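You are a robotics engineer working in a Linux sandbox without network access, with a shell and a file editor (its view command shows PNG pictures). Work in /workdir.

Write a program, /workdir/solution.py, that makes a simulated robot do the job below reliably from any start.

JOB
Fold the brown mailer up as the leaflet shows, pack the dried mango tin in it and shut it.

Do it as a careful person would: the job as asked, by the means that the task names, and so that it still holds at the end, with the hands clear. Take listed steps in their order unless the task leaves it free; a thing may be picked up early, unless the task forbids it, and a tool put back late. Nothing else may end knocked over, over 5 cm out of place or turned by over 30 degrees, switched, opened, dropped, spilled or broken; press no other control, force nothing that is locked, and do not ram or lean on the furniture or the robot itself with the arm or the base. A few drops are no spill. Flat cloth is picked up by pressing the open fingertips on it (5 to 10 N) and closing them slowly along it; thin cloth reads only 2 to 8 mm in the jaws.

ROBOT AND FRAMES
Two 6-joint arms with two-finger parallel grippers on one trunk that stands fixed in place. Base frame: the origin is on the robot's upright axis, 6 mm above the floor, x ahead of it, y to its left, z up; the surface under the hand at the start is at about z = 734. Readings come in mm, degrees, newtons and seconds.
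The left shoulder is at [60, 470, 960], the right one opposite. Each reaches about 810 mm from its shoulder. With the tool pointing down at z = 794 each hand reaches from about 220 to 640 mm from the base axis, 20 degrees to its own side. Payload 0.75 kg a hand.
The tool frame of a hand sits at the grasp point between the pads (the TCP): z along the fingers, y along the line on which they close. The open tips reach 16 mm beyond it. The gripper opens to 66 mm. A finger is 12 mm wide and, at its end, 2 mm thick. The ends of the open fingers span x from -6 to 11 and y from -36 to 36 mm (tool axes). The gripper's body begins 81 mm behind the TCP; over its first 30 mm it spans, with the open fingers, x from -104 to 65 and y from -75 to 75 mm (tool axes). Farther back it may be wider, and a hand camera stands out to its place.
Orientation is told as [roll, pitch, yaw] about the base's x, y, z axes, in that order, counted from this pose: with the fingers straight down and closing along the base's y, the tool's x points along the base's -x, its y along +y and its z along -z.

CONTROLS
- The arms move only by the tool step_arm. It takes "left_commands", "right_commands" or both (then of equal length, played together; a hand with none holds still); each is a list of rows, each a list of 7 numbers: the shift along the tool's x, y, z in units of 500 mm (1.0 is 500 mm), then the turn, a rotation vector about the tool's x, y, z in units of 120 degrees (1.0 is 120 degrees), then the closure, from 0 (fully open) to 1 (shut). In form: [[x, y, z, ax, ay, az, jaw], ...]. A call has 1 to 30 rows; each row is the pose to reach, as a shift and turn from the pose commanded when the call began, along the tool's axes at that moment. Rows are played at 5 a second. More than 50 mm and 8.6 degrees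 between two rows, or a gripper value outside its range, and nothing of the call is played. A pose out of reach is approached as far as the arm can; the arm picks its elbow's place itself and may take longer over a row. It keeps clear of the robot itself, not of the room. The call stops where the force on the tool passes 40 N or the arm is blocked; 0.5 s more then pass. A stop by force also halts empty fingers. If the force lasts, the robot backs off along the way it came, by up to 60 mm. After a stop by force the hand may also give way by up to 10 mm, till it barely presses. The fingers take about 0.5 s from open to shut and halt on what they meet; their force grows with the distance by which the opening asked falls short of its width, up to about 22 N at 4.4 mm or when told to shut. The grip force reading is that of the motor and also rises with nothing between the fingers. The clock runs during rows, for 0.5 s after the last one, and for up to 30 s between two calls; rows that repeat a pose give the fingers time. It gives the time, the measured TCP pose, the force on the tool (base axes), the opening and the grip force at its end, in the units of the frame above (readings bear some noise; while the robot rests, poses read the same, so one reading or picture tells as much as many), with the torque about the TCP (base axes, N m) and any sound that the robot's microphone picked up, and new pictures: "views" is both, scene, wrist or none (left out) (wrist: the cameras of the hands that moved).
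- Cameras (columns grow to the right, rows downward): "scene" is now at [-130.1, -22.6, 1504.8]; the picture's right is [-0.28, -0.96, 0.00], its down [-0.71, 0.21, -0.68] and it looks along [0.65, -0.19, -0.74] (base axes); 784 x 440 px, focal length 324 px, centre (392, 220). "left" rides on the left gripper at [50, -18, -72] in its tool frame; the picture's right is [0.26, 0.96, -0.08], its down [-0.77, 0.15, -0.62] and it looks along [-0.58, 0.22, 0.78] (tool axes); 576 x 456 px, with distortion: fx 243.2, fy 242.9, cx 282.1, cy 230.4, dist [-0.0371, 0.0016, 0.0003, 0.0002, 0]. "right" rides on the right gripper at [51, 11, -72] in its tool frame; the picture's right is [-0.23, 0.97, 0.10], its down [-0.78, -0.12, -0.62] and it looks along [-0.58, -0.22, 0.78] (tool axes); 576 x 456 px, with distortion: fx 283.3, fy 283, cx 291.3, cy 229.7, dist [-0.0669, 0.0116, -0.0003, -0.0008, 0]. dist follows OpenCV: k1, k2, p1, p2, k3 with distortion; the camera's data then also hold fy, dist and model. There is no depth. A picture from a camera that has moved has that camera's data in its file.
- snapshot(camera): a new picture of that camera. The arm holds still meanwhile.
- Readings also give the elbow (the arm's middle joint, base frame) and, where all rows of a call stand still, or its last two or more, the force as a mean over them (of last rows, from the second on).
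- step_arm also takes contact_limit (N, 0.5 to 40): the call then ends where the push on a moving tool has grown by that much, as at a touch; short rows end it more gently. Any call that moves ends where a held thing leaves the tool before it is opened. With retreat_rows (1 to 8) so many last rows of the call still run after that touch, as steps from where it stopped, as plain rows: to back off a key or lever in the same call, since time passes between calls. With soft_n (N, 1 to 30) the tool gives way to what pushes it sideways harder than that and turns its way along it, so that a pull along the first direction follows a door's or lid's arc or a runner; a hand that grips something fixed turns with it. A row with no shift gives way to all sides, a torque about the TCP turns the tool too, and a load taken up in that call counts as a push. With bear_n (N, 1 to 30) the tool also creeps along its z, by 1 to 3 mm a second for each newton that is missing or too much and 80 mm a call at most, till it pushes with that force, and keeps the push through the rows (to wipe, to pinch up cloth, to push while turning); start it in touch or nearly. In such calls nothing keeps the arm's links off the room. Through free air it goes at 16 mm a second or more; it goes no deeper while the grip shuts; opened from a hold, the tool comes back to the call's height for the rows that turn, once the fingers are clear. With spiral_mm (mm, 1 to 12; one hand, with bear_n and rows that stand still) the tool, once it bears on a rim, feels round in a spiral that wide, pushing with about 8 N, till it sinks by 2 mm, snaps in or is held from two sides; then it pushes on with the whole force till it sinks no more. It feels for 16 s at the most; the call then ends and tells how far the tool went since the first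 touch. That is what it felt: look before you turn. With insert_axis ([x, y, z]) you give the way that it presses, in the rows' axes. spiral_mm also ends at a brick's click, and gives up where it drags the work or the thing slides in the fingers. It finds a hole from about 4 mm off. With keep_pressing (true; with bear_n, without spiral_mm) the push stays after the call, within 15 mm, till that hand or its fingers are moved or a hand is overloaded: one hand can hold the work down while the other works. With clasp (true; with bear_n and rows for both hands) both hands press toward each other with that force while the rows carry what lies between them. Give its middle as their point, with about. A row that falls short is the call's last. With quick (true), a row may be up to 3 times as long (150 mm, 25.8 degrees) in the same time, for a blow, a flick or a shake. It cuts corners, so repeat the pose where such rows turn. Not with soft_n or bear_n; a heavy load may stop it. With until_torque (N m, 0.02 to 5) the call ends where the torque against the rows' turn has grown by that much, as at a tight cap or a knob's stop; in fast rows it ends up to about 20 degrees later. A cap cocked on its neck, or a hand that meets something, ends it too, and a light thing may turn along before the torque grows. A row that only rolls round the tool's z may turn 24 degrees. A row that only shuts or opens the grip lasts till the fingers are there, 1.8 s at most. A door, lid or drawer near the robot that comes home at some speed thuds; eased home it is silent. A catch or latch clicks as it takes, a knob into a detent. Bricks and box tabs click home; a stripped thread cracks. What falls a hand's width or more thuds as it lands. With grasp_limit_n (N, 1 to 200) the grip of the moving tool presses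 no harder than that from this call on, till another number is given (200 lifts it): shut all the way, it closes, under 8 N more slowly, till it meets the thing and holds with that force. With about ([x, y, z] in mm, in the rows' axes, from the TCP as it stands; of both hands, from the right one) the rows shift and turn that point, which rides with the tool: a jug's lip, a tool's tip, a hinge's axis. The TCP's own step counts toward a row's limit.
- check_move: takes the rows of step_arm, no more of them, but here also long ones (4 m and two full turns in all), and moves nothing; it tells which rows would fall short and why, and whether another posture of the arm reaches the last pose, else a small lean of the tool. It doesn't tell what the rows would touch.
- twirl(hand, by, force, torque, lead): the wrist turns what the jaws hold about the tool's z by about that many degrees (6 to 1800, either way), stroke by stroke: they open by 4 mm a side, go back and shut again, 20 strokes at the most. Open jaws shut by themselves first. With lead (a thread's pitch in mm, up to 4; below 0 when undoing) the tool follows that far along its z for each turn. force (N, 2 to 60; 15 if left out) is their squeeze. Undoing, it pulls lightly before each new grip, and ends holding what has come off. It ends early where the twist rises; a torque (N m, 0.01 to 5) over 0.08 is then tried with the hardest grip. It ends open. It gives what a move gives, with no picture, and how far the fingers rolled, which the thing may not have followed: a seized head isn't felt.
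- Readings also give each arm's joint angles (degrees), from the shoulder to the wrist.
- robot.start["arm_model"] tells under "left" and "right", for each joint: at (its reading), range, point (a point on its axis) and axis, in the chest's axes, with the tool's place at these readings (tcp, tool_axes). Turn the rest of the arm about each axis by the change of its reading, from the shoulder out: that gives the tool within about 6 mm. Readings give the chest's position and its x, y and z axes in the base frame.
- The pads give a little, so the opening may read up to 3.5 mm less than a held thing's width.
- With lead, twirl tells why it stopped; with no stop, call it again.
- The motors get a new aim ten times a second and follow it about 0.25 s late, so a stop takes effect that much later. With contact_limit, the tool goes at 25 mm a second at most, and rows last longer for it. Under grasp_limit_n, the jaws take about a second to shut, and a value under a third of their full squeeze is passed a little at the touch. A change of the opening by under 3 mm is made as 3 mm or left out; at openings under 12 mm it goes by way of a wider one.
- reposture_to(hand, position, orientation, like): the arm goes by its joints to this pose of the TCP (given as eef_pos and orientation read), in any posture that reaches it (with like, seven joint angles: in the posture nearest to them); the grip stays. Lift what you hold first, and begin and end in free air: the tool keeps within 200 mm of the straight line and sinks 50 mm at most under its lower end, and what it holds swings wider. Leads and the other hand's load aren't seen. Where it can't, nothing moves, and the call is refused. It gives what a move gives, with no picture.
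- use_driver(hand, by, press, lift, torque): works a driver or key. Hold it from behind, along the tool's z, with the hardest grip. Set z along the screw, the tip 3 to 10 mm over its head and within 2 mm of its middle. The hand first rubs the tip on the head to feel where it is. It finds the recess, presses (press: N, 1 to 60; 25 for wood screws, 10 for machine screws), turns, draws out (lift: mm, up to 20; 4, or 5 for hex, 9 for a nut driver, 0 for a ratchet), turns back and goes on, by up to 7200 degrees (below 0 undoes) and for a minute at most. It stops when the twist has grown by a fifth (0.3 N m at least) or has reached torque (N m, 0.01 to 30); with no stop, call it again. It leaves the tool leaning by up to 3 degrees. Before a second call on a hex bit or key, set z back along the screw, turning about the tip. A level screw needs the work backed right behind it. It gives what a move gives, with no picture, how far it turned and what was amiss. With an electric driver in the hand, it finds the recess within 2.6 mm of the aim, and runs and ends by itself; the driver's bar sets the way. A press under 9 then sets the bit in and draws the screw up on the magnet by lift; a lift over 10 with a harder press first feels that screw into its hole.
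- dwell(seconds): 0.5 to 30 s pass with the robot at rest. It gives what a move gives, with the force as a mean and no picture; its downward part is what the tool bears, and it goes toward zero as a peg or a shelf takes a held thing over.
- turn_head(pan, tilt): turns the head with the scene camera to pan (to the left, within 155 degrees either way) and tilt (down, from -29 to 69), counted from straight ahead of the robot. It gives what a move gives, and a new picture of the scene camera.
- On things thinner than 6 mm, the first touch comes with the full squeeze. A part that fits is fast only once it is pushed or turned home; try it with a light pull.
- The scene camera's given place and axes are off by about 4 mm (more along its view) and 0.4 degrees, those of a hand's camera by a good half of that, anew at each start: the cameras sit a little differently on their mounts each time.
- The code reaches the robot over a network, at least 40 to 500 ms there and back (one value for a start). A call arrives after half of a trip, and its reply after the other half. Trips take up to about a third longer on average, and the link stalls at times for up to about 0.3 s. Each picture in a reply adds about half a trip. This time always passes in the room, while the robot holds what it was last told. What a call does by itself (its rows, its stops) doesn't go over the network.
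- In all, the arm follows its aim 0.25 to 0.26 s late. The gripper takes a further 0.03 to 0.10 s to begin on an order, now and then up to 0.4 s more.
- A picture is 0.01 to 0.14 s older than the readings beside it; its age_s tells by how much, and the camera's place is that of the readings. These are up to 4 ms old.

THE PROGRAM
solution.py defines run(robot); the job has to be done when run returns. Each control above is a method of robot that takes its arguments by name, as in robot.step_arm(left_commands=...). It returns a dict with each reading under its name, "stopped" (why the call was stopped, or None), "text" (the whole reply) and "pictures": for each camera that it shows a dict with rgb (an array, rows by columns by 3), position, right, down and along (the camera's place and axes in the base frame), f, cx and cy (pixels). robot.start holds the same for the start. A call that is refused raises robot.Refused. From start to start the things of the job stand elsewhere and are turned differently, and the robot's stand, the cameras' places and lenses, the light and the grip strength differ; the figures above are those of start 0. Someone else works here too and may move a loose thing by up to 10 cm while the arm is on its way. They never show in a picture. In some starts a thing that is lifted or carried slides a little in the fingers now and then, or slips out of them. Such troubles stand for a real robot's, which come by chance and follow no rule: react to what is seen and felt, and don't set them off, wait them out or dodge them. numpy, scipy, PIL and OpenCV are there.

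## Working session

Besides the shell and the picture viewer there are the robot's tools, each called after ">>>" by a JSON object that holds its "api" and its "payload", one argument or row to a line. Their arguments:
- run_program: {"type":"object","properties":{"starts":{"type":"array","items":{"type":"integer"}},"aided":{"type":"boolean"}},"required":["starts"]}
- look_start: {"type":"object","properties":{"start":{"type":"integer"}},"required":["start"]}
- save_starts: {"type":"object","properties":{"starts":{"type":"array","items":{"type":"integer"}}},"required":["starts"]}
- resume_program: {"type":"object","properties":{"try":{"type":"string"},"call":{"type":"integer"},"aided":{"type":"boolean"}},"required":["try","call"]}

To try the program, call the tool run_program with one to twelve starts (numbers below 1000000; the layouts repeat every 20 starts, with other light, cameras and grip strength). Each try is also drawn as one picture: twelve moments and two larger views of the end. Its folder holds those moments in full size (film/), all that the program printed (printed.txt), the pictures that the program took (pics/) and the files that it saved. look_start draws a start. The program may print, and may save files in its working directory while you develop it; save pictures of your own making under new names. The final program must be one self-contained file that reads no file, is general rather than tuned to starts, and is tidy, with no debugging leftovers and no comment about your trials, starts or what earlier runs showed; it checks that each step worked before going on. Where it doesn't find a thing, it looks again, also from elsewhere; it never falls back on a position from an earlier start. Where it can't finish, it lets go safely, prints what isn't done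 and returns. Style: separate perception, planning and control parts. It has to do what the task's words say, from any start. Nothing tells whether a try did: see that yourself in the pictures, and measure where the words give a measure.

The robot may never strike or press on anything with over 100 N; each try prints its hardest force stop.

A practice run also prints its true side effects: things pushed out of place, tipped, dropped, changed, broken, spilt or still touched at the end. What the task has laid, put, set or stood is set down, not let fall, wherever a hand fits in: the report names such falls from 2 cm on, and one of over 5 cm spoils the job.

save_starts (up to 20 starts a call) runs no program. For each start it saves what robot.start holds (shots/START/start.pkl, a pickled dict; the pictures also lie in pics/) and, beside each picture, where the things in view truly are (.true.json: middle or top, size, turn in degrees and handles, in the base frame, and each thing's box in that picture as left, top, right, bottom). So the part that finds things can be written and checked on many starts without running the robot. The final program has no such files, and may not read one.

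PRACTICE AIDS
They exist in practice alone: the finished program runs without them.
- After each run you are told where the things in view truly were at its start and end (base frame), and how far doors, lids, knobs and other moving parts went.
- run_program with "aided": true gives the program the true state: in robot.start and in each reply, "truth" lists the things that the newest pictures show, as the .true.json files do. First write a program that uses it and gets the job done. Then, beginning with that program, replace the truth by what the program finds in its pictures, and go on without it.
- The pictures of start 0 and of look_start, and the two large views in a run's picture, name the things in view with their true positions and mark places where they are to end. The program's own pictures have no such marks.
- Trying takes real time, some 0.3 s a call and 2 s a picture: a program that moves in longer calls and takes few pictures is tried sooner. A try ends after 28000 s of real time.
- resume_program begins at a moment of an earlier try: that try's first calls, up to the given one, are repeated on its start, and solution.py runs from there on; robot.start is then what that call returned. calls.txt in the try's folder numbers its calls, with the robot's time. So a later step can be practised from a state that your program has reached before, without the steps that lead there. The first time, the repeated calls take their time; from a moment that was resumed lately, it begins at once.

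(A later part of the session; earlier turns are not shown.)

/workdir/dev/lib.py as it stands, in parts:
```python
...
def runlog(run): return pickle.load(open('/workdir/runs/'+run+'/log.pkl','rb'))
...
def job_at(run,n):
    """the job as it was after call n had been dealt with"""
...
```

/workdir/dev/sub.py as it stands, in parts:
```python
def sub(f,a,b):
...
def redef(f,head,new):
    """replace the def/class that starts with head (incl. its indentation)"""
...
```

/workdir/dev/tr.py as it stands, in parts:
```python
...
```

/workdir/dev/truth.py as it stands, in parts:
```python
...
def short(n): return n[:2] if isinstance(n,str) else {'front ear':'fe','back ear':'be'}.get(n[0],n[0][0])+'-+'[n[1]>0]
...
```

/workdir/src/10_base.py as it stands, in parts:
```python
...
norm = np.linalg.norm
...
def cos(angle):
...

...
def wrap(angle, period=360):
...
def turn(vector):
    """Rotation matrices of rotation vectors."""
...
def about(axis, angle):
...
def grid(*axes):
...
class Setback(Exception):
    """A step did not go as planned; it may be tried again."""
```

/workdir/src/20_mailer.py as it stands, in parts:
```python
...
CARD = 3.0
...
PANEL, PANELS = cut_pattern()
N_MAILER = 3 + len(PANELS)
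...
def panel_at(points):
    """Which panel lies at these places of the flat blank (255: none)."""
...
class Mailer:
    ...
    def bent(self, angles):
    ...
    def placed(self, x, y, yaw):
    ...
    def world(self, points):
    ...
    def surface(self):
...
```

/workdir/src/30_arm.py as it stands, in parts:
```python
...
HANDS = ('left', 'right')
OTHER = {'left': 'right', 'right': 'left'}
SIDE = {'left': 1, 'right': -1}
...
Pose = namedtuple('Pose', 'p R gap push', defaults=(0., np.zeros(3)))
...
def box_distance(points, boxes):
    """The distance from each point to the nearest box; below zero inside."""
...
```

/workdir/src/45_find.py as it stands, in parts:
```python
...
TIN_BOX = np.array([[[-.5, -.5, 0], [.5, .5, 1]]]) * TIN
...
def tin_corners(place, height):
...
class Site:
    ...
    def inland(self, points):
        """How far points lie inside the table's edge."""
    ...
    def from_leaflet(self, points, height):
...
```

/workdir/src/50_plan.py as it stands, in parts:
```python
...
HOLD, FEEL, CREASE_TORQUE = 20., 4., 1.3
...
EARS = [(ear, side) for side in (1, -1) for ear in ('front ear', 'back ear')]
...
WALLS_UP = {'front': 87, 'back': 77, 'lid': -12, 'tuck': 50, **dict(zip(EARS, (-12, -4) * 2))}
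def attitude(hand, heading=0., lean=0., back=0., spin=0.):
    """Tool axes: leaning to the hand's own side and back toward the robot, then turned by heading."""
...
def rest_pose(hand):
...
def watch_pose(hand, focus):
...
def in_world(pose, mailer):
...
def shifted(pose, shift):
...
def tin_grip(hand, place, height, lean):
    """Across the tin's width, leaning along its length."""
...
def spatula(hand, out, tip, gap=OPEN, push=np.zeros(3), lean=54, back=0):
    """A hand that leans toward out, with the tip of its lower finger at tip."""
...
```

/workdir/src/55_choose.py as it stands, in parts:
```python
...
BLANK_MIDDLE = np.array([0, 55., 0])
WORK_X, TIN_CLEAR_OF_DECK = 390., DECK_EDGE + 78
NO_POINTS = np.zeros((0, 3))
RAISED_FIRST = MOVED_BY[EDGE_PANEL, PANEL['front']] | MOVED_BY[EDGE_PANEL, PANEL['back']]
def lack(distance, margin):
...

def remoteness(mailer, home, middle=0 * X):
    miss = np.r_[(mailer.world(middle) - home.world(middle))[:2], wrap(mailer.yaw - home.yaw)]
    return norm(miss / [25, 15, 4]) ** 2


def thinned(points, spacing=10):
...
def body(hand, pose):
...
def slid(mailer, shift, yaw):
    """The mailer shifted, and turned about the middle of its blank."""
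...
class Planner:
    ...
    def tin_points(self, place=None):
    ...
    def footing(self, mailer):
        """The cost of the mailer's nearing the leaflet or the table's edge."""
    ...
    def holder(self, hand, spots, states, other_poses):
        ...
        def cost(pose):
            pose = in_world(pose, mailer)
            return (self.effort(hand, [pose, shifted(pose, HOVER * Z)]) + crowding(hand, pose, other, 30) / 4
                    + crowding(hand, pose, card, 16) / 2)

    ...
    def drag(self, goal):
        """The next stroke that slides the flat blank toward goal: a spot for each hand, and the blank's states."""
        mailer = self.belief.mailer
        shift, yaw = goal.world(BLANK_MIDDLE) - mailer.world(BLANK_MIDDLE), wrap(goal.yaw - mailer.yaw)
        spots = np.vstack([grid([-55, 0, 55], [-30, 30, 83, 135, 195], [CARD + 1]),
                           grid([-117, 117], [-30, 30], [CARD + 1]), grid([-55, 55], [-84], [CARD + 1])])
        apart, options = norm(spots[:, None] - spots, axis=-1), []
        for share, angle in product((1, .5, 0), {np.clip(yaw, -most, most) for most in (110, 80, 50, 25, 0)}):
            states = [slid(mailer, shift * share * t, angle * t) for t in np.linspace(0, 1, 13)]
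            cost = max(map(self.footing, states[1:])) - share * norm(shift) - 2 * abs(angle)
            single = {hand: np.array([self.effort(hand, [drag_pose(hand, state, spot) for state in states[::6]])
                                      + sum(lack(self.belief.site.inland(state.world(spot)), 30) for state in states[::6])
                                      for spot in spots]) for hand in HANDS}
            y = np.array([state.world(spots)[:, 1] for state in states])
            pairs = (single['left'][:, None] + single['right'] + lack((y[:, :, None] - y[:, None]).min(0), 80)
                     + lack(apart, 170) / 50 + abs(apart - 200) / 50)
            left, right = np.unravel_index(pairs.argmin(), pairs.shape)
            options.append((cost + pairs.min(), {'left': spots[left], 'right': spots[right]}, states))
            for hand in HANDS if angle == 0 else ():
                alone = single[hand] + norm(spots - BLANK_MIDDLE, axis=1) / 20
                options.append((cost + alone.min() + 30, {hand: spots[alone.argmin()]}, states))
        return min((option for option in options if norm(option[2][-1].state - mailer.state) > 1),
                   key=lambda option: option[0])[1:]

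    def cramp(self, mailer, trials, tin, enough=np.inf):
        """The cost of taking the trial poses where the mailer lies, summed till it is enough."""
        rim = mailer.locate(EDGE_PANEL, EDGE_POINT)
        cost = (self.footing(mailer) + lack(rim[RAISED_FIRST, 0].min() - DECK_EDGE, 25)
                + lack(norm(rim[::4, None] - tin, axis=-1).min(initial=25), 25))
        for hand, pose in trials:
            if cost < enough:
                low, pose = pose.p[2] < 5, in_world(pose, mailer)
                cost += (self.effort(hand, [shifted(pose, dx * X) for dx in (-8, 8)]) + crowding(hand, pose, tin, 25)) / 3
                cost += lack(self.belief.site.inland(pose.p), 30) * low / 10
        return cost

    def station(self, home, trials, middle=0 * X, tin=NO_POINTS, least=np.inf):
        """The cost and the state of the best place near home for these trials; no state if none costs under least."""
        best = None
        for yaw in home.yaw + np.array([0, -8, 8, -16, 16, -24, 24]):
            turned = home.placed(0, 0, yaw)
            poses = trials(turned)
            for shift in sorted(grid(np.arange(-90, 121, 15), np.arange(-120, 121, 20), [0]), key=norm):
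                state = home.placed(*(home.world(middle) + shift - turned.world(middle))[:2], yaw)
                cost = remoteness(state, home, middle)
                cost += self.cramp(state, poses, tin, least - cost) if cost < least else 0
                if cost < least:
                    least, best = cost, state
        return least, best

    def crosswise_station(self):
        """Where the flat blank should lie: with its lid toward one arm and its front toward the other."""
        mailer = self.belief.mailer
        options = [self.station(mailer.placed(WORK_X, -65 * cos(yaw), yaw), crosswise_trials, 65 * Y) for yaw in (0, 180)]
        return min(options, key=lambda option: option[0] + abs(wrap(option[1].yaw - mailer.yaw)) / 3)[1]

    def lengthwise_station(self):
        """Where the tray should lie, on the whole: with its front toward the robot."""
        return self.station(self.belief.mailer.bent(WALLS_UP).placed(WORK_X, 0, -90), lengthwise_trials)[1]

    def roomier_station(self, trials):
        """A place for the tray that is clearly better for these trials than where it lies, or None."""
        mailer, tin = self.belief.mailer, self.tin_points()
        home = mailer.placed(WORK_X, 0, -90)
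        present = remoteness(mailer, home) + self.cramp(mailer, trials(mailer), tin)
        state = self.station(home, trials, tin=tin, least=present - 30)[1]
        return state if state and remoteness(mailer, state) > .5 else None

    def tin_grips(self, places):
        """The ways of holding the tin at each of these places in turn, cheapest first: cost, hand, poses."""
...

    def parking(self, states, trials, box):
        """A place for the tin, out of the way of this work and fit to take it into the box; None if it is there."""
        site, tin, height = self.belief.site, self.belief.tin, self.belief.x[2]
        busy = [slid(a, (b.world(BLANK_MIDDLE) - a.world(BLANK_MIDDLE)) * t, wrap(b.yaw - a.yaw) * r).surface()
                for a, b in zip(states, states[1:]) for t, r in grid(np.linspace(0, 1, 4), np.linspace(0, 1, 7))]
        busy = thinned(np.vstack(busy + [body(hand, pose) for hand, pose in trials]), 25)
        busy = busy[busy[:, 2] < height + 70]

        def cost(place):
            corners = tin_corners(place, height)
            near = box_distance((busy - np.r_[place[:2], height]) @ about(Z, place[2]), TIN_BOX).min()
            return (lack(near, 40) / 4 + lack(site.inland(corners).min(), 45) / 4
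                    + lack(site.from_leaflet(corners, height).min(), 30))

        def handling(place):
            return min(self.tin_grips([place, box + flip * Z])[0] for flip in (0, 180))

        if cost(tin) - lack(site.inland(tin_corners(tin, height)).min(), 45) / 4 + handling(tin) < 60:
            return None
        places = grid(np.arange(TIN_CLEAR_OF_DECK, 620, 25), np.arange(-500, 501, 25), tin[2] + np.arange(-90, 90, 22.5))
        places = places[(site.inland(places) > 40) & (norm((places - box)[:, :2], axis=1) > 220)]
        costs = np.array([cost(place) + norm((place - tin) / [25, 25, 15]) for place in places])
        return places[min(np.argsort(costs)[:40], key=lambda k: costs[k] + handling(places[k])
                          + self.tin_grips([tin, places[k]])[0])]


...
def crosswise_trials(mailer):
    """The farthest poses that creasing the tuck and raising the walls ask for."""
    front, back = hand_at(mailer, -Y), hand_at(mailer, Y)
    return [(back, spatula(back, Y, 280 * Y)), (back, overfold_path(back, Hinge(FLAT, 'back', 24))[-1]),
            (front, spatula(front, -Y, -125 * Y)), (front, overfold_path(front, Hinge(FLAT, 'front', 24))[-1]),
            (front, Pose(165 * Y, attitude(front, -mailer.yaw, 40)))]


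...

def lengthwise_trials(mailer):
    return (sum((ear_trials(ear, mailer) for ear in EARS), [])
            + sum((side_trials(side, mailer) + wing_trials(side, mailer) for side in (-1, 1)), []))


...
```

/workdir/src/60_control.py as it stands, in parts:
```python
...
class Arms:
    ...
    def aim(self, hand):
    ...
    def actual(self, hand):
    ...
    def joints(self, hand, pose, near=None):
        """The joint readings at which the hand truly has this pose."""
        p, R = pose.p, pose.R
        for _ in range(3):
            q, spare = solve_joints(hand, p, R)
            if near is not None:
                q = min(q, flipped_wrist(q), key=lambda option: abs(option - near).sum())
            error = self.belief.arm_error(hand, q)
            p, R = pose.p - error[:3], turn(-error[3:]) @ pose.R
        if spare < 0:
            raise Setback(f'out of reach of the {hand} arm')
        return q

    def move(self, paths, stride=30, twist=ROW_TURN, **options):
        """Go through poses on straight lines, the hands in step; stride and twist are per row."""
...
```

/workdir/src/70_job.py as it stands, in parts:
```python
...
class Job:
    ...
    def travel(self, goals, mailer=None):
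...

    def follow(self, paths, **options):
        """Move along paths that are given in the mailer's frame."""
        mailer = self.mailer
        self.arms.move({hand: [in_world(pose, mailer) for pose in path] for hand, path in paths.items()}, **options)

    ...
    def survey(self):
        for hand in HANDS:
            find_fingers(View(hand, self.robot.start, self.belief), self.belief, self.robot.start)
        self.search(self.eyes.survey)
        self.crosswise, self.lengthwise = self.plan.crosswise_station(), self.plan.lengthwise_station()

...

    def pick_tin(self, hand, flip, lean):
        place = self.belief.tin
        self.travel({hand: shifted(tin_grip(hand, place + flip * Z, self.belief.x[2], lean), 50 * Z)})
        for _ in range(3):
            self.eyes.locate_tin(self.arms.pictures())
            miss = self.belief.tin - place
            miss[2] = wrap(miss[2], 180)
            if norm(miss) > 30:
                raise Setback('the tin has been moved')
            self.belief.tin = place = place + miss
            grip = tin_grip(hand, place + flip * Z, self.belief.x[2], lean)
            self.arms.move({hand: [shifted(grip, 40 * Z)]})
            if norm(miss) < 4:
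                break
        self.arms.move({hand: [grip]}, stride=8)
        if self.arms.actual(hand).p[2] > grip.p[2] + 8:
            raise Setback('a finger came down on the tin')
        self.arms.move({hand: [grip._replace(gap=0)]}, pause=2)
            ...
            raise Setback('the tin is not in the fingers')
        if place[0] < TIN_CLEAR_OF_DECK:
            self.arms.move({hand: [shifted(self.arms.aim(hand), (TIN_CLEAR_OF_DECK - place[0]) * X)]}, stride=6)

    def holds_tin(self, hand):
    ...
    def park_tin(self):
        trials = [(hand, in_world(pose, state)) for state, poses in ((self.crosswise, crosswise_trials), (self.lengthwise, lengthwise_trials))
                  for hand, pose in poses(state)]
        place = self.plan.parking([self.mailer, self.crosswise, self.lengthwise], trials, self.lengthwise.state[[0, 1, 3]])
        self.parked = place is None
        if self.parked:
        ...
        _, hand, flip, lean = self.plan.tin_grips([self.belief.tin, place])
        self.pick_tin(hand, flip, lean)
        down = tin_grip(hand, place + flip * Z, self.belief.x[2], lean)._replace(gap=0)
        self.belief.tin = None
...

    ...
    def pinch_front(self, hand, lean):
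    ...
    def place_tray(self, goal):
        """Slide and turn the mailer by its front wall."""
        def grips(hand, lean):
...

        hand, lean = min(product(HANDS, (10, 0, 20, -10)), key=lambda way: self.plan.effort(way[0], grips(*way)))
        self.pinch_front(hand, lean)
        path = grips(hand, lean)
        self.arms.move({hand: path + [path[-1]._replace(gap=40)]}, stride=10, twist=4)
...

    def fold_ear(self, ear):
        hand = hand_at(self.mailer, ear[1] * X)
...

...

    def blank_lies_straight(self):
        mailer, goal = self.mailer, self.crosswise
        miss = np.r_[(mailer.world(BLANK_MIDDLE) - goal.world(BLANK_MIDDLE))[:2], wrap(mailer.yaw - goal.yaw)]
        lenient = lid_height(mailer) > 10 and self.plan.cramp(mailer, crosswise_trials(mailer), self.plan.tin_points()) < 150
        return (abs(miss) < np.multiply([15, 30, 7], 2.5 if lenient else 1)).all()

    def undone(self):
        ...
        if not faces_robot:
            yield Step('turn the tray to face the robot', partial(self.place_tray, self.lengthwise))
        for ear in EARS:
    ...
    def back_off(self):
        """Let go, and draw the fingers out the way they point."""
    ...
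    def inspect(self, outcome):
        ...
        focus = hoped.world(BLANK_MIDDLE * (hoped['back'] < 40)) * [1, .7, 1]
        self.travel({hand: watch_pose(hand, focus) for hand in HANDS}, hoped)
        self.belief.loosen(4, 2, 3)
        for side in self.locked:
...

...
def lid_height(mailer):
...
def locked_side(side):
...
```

```bash
cd /workdir && python3 - <<'E'
exec(open('/workdir/dev/sub.py').read())
sub(55,"""                low, pose = pose.p[2] < 5, in_world(pose, mailer)
""","""                pose = in_world(pose, mailer)
""")
sub(55,"lack(self.belief.site.inland(pose.p), 30) * low / 10","lack(self.belief.site.inland(pose.p), 35) * (pose.push[2] <= -FEEL)")
sub(55,"""            (front, Pose(165 * Y, attitude(front, -mailer.yaw, 40)))]""","""            (back, spatula(back, Y, 276 * Y, 0, -FEEL * Z)), (front, Pose(165 * Y, attitude(front, -mailer.yaw, 40), 0, -HOLD * Z))]""")
redef(55,'    def crosswise_station','''
    def crosswise_station(self):
        """Where the flat blank should lie: with its lid toward one arm and its front toward the other."""
        mailer = self.belief.mailer
        options = [self.station(mailer.placed(0, 0, yaw), crosswise_trials) for yaw in (0, 180)]
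        return min(options, key=lambda option: option[0] + abs(wrap(option[1].yaw - mailer.yaw)) / 3)[1]
''')
redef(55,'    def lengthwise_station','''
    def lengthwise_stations(self):
        """Where the tray will lie, with its front toward the robot, for each of the later steps; with their trials."""
        tray = self.belief.mailer.bent(WALLS_UP).placed(0, 0, -90)
        steps = [partial(ear_trials, ear) for ear in EARS] + [partial(*pair) for pair in product((side_trials, wing_trials), (-1, 1))]
        return [(self.station(tray, trials)[1], trials) for trials in steps + [lid_trials]]
''')
redef(55,'    def roomier_station','''
    def roomier_station(self, trials):
        """A place for the tray that is clearly better for these trials than where it lies, or None."""
        mailer, tin = self.belief.mailer, self.tin_points()
        state = self.station(mailer, trials, tin, self.cramp(mailer, trials(mailer), tin) - 30)[1]
        return state if state and remoteness(mailer, state) > .5 else None
''')
redef(55,'    def station','''
    def station(self, mailer, trials, tin=NO_POINTS, least=np.inf):
        """The cost and the state of the mailer's best place for these trials; no state if none costs under least."""
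        home, best = squared(mailer), None
        for yaw in (0, -8, 8, -16, 16, -24, 24):
            poses = trials(slid(home, 0, yaw))
            for shift in sorted(grid(np.arange(-90, 121, 15), np.arange(-120, 121, 20), [0]), key=norm):
                state = slid(home, shift, yaw)
                if remoteness(state, home) < least and (cost := self.cramp(state, poses, tin, least)) < least:
                    least, best = cost, state
        return least, best
''')
sub(55,"cost = (self.footing(mailer) + lack(rim[RAISED_FIRST","cost = (remoteness(mailer, squared(mailer)) + self.footing(mailer) + lack(rim[RAISED_FIRST")
redef(55,'def remoteness','''
def squared(mailer):
    """The mailer midway between the arms, at the nearest quarter turn."""
    yaw = mailer.yaw - wrap(mailer.yaw, 90)
    return mailer.placed(WORK_X, -65 * cos(yaw), yaw)


def remoteness(mailer, goal):
    miss = np.r_[(mailer.world(BLANK_MIDDLE) - goal.world(BLANK_MIDDLE))[:2], wrap(mailer.yaw - goal.yaw)]
    return norm(miss / [25, 15, 4]) ** 2
''')
sub(55,"""        spots = np.vstack([grid([-55, 0, 55], [-30, 30, 83, 135, 195], [CARD + 1]),
                           grid([-117, 117], [-30, 30], [CARD + 1]), grid([-55, 55], [-84], [CARD + 1])])
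        apart, options = norm(spots[:, None] - spots, axis=-1), []
""","""        spots = np.vstack([grid([-60, 0, 60], [-84, -30, 30, 83, 135, 195], [CARD + 1]),
                           grid([-112, 112], [-81, -30, 30, 81], [CARD + 1])])
        apart, options = norm(spots[:, None] - spots, axis=-1), []
        soles = np.array([norm(PANELS[k].outline - spot[:2], axis=1).mean() for k, spot in zip(panel_at(spots), spots)])
        slip = (soles[:, None] + soles) / (apart + 1)
""")
sub(55,"""            cost = max(map(self.footing, states[1:])) - share * norm(shift) - 2 * abs(angle)
""","""            lagging = [slid(mailer, shift * share * t, angle * t / 2) for t in (.25, .5, .75, 1)]
            cost = max(map(self.footing, states[1:] + lagging)) - share * norm(shift) - 2.5 * abs(angle)
""")
sub(55,"+ lack(apart, 170) / 50 + abs(apart - 200) / 50)","+ lack(apart, 170) / 50 + slip * (abs(angle) + 10) / 2)")
redef(55,'    def parking','''
    def parking(self, stations):
        """A place for the tin, out of the way of the work at these stations and handy for packing; None if it is there."""
        site, tin, height = self.belief.site, self.belief.tin, self.belief.x[2]
        states = [self.belief.mailer] + [state for state, _ in stations]
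        box = states[-1].state[[0, 1, 3]]
        busy = [slid(a, (b.world(BLANK_MIDDLE) - a.world(BLANK_MIDDLE)) * t, wrap(b.yaw - a.yaw) * r).surface()
                for a, b in zip(states[:2], states[1:]) for t, r in grid(np.linspace(0, 1, 4), np.linspace(0, 1, 7))]
        for state, trials in stations:
            busy += [state.surface()] + [body(hand, in_world(pose, state)) for hand, pose in trials(state)]
        busy = thinned(np.vstack(busy), 25)
        busy = busy[busy[:, 2] < height + 70]

        def hindrance(place):
            near = box_distance((busy - np.r_[place[:2], height]) @ about(Z, place[2]), TIN_BOX).min()
            return lack(near, 40) / 4 + lack(site.from_leaflet(tin_corners(place, height), height).min(), 30)

        def handling(place):
            return min(self.tin_grips([place, box + flip * Z])[0] for flip in (0, 180))

        if hindrance(tin) + handling(tin) < 60:
            return None
        places = grid(np.arange(TIN_CLEAR_OF_DECK, 620, 25), np.arange(-500, 501, 25), tin[2] + np.arange(-90, 90, 22.5))
        places = places[(site.inland(places) > 40) & (norm((places - box)[:, :2], axis=1) > 220)]
        costs = np.array([hindrance(place) + lack(site.inland(tin_corners(place, height)).min(), 45) / 4
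                          + norm((place - tin) / [25, 25, 15]) for place in places])
        return places[min(np.argsort(costs)[:40], key=lambda k: costs[k] + handling(places[k]) + self.tin_grips([tin, places[k]])[0])]
''')
redef(55,'def lengthwise_trials','')
sub(70,"self.plan.crosswise_station(), self.plan.lengthwise_station()","self.plan.crosswise_station(), self.plan.lengthwise_stations()")
sub(70,"""        trials = [(hand, in_world(pose, state)) for state, poses in ((self.crosswise, crosswise_trials), (self.lengthwise, lengthwise_trials))
                  for hand, pose in poses(state)]
        place = self.plan.parking([self.mailer, self.crosswise, self.lengthwise], trials, self.lengthwise.state[[0, 1, 3]])
""","""        place = self.plan.parking([(self.crosswise, crosswise_trials)] + self.plan.lengthwise_stations())
""")
sub(70,"self.crosswise, self.lengthwise = self.plan.crosswise_station(), self.plan.lengthwise_stations()","self.crosswise = self.plan.crosswise_station()")
sub(70,"partial(self.place_tray, self.lengthwise))","self.turn_tray)")
sub(70,"    def fold_ear(","""    def turn_tray(self):
        self.place_tray(self.plan.station(self.mailer.placed(0, 0, -90), partial(ear_trials, EARS[0]), self.plan.tin_points())[1])

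    def fold_ear(""")
redef(70,'    def blank_lies_straight','''
    def blank_lies_straight(self):
        present, best = (self.plan.cramp(state, crosswise_trials(state), NO_POINTS) for state in (self.mailer, self.crosswise))
        miss = remoteness(self.mailer, self.crosswise)
        return miss < 1 or miss < 25 and present < best + (120 if lid_height(self.mailer) > 10 else 15)
''')
sub(70,"    def follow(self","""    def make_way(self, hand, poses):
        \"\"\"Send the other hand to rest if this one would come near it in these poses.\"\"\"
        other = OTHER[hand]
        if min(SIDE[hand] * (pose.p - self.arms.aim(other).p)[1] for pose in poses) < 165:
            self.travel({other: rest_pose(other)})

    def follow(self""")
sub(70,"""        self.pinch_front(hand, lean)
        path = grips""","""        self.make_way(hand, grips(hand, lean))
        self.pinch_front(hand, lean)
        path = grips""")
sub(70,"""    def pick_tin(self, hand, flip, lean):
        place = self.belief.tin
""","""    def pick_tin(self, hand, flip, lean, goal):
        place = self.belief.tin
        self.make_way(hand, [tin_grip(hand, spot, self.belief.x[2], lean) for spot in (place, goal)])
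""")
sub(70,"""        self.pick_tin(hand, flip, lean)
        down""","""        self.pick_tin(hand, flip, lean, place)
        down""")
sub(70,"self.pick_tin(hand, flip, lean)\n        mailer","self.pick_tin(hand, flip, lean, box)\n        mailer")
sub(70,"""        if place[0] < TIN_CLEAR_OF_DECK:
            self.arms.move({hand: [shifted(self.arms.aim(hand), (TIN_CLEAR_OF_DECK - place[0]) * X)]}, stride=6)
""","""        if place[0] < TIN_CLEAR_OF_DECK - 8:
            self.draw_tin_out(hand, shifted(self.arms.aim(hand), (TIN_CLEAR_OF_DECK - place[0]) * X))

    def draw_tin_out(self, hand, pose):
        \"\"\"Slide the tin from under the robot's deck before it is lifted.\"\"\"
        for force in (4, 9, 15):
            self.arms.move({hand: [pose._replace(push=force * X)]}, stride=6)
            if self.arms.actual(hand).p[0] > pose.p[0] - 8:
                return
        raise Setback('the tin is stuck under the deck')
""")
sub(70,"""        self.travel({hand: watch_pose(hand, focus) for hand in HANDS}, hoped)
""","""        for _ in range(3):
            try:
                self.travel({hand: watch_pose(hand, focus) for hand in HANDS}, hoped)
                break
            except Setback:
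                self.back_off()
""")
E
cat > dev/maps.py <<'E'
exec(open('/workdir/dev/lib.py').read())
for s in map(int,sys.argv[1:]):
    run=[d for d in sorted(glob.glob(f'/workdir/runs/*_start{s}')) if os.path.exists(d+'/log.pkl') and os.path.getsize(d+'/log.pkl')>0 and d>'/workdir/runs/070' and 3 in runlog(d.split('/')[-1]) and runlog(d.split('/')[-1])[3]['time']<20][-1].split('/')[-1]
    j=job_at(run,3); t=time.time(); m=j.mailer; P=j.plan
    a=j.crosswise=P.crosswise_station(); S=P.lengthwise_stations(); b=S[0][0]
    I=lambda st:','.join(str(int(round(x))) for x in st.state[[0,1,3]])
    place=P.parking([(a,crosswise_trials)]+S)
    print(s,'park',None if place is None else (np.int32(place).tolist(),[x if isinstance(x,str) else int(x) for x in P.tin_grips([j.belief.tin,place])]),I(a),int(P.cramp(a,crosswise_trials(a),NO_POINTS)),end=' | ')
    if place is not None: j.belief.tin=place
    for k in range(7):
        if j.blank_lies_straight(): break
        sp,st=P.drag(a); j.belief.x[:N_MAILER]=st[-1].state; print('/'.join(f'{v[0]:.0f},{v[1]:.0f}' for v in sp.values())+'>'+I(st[-1]),end=' ')
    print('\n    ',I(b),end=' ')
    j.belief.x[:N_MAILER]=b.state
    for name,tr in [(short(e),partial(ear_trials,e)) for e in EARS]+[('S-',partial(side_trials,-1)),('S+',partial(side_trials,1)),('W-',partial(wing_trials,-1)),('W+',partial(wing_trials,1)),('L',lid_trials)]:
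        if name=='S-': j.belief.x[:N_MAILER]=j.mailer.bent(dict.fromkeys(EARS,88)).state
        if name=='W-': j.belief.x[:N_MAILER]=j.mailer.bent({**locked_side(1),**locked_side(-1),'lid':-20}).state
        g=P.roomier_station(tr)
        if g: j.belief.x[:N_MAILER]=g.state; print('->',I(g),end=' ')
        print(name+str(int(P.cramp(j.mailer,tr(j.mailer),P.tin_points()))),end=' ')
    print(f'{time.time()-t:.0f}s')
E
(python3 dev/maps.py 7 8 11 6 >/tmp/o1 2>&1 & python3 dev/maps.py 17 18 0 1 19 > /tmp/o2 2>&1; wait; cat /tmp/o1 /tmp/o2); for x in "0 63" "11 155" "11 189"; do set -- $x; grep -h '! ' runs/094_start$1/printed.txt | cut -c1-60; done; python3 dev/tr.py 094_start0 left 58 66;  python3 dev/tr.py 094_start11 left 150 156
```

```text
7 park ([384, -450, 25], [0, 'right', 0, 0]) 397,-104,-8 145 | -112,-30/112,30>415,-104,-36 0,135/-112,-81>397,-104,-8 
     465,-20,-90 fe+15 -> 437,-5,-106 be+42 fe-40 -> 465,-20,-90 be-15 S-14 -> 451,-12,-98 S+17 W-12 W+27 L22 13s
8 park ([459, -425, -131], [2, 'right', 180, 0]) 390,65,180 120 | -112,30/0,-84>387,118,-106 0,-84/112,30>440,158,-180 -112,-81/112,81>390,65,-180 
     361,52,-82 fe+24 -> 331,-32,-98 be+24 -> 405,20,-90 fe-2 be-2 S-2 S+2 W-2 -> 331,-32,-98 W+18 -> 390,0,-90 L0 12s
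11 park ([509, -350, -10], [3, 'right', 0, 0]) 345,145,180 155 | -112,81/112,30>306,197,-119 -112,-81/60,83>354,225,-180 -112,-81/60,195>345,145,-180 
     390,-20,-90 fe+2 be+1 fe-10 be-1 S-1 S+1 W-1 W+1 -> 376,8,-98 L4 10s
6 park ([584, -300, -60], [2, 'right', 0, 0]) 390,65,180 110 | -60,-30/112,81>390,65,-180 
     405,0,-90 fe+0 be+0 fe-0 -> 330,0,-90 be-5 S-5 S+5 W-5 W+5 -> 390,0,-90 L0 11s
17 park ([559, 500, 44], [14, 'left', 0, 10]) 375,-65,0 111 | -112,81/112,81>296,127,-70 -112,81/112,-30>343,16,-20 -60,195/112,-81>375,-65,0 
     405,0,-90 fe+1 be+0 fe-1 -> 360,0,-90 be-1 S-1 S+1 W-1 W+1 L1 10s
18 park ([584, -275, 11], [1, 'right', 0, 0]) 390,-65,0 110 | 60,135/-112,-81>390,-65,0 
     405,0,-90 fe+1 be+10 fe-1 -> 360,0,-90 be-1 S-1 S+1 W-13 W+1 L2 10s
0 park ([509, -350, 24], [0, 'right', 0, 0]) 375,-65,0 116 | 112,81/0,-84>375,-65,0 
     420,0,-90 fe+1 -> 390,0,-90 be+0 fe-8 be-0 S-0 S+0 W-0 W+0 L0 10s
1 park ([609, -325, 61], [1, 'right', 0, 0]) 382,64,188 120 | -112,-81/60,195>391,191,188 -112,-81/112,81>382,64,188 
     405,0,-90 fe+1 be+0 fe-1 be-0 S-0 S+0 W-0 W+0 L9 10s
19 park ([534, -400, 38], [0, 'right', 0, 0]) 435,-105,0 127 | -112,81/112,81>400,-92,-40 0,195/0,-84>435,-105,0 
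     435,0,-90 fe+4 be+23 fe-4 be-4 S-4 S+4 W-3 W+3 -> 420,-20,-90 L3 12s
   ! 64 stopped in row 5 (left hand): the force on the tool 
   ! 169 heard: click, click
   ! 202 heard: click, click
   ! 154 stopped in row 4 (left hand): the force on the tool
   ! 180 heard: click, click
   ! 188 stopped in row 13 (left hand): the force on the too
   ! 219 heard: click, click
   ! 154 stopped in row 4 (left hand): the force on the tool
   ! 180 heard: click, click
   ! 188 stopped in row 13 (left hand): the force on the too
   ! 219 heard: click, click
58 0 tip [ 24.8 125.6   3.4] aim [ 24. 128.   4.] F [ 4. -7. 15.] q5 56 [399 -45 736 y6 t1] tu64
59 25 tip [26.3 18.9  3.8] aim [24. 18.  4.] F [-3.  4. 22.] q5 31 [397 -42 735 y6 t0] fr9 ba3 li5
60 30 tip [26.7 19.3  3.4] aim [24. 18.  4.] F [-0.  4. 19.] q5 31 [397 -41 735 y6 t0] fr137 ba3 li5 fe-(-5) fe+(-5)
61 2 tip [26.7 19.3  3.4] aim [24. 18.  4.] F [-1.  4. 19.] q5 31 [397 -41 735 y6 t0] fr138 ba3 li5 fe-(-8) fe+(-8)
62 7 tip [27.3 17.8 27. ] aim [24.1 18.  29. ] F [ 5. -6. -6.] q5 33 [397 -41 735 y6 t0] fr140 ba3 li5 fe-(-8) fe+(-8)
63 20 tip [ 14.4 253.7  29.1] aim [ 14.  251.5  30.5] F [-3.  2.  3.] q5 47 [397 -41 735 y6 t0] fr140 ba3 li5 tu63 fe-(-8) fe+(-8)
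64 30 tip [ 17.  250.8   6.9] aim [ 16.9 251.2   6.4] F [-0. -0.  2.] q5 47 [398 -41 735 y6 t0] fr138 ba4 li5 tu63 fe-(-7) fe+(-7)
65 9 tip [ 17.  308.7  27.3] aim [ 16.3 309.   27. ] F [ 4. -1. -5.] q5 49 [398 -41 735 y7 t0] fr137 ba6 li9 tu64 fe-(-5) fe+(-5)
66 0 tip [ 16.7 308.8  27.2] aim [ 16.3 309.   27. ] F [ 4. -1. -5.] q5 49 [398 -40 735 y6 t0] fr83 ba6 li9 tu64
150 0 tip [-221.6  -29.3   13.4] aim [-222.7  -30.    14.5] F [2. 1. 2.] q5 51 [324 -2 749 y-91 t0] fr88 ba67 li(-14) fe-85 be-90 fe+88 be+84
151 1 tip [-221.7  -29.4   13.7] aim [-222.8  -30.1   14.8] F [1. 1. 2.] q5 51 [324 -2 749 y-91 t0] fr88 ba67 li(-14) fe-85 be-90 fe+88 be+84
152 0 tip [-221.7  -29.4   13.7] aim [-222.8  -30.1   14.8] F [1. 2. 2.] q5 51 [324 -2 749 y-91 t0] fr88 ba67 li(-14) fe-85 be-90 fe+88 be+84
153 2 tip [-222.9  -29.6    3.2] aim [-222.7  -30.     4.5] F [-1. -4.  4.] q5 51 [323 0 762 y-91 t7] fr83 ba67 li(-14) fe-85 be-90 fe+88 be+84
154 4 tip [-211.8  -23.9    3. ] aim [-212.   -23.9    2.8] F [ 1. -1.  0.] q5 50 [323 0 762 y-91 t7] fr82 ba67 li(-14) fe-85 be-90 fe+88 be+84 o+2
155 7 tip [-253.4  -25.7   50.8] aim [-252.1  -24.8   47.6] F [ 1.  4. -4.] q5 52 [323 0 762 y-91 t7] fr82 ba67 li(-14) fe-85 be-90 fe+88 be+84 o+2
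156 0 tip [-254.2  -25.7   51.2] aim [-252.1  -24.8   47.6] F [ 1.  2. -3.] q5 52 [323 0 749 y-91 t0] fr82 ba67 li(-14) fe-85 be-90 fe+88 be+84
```

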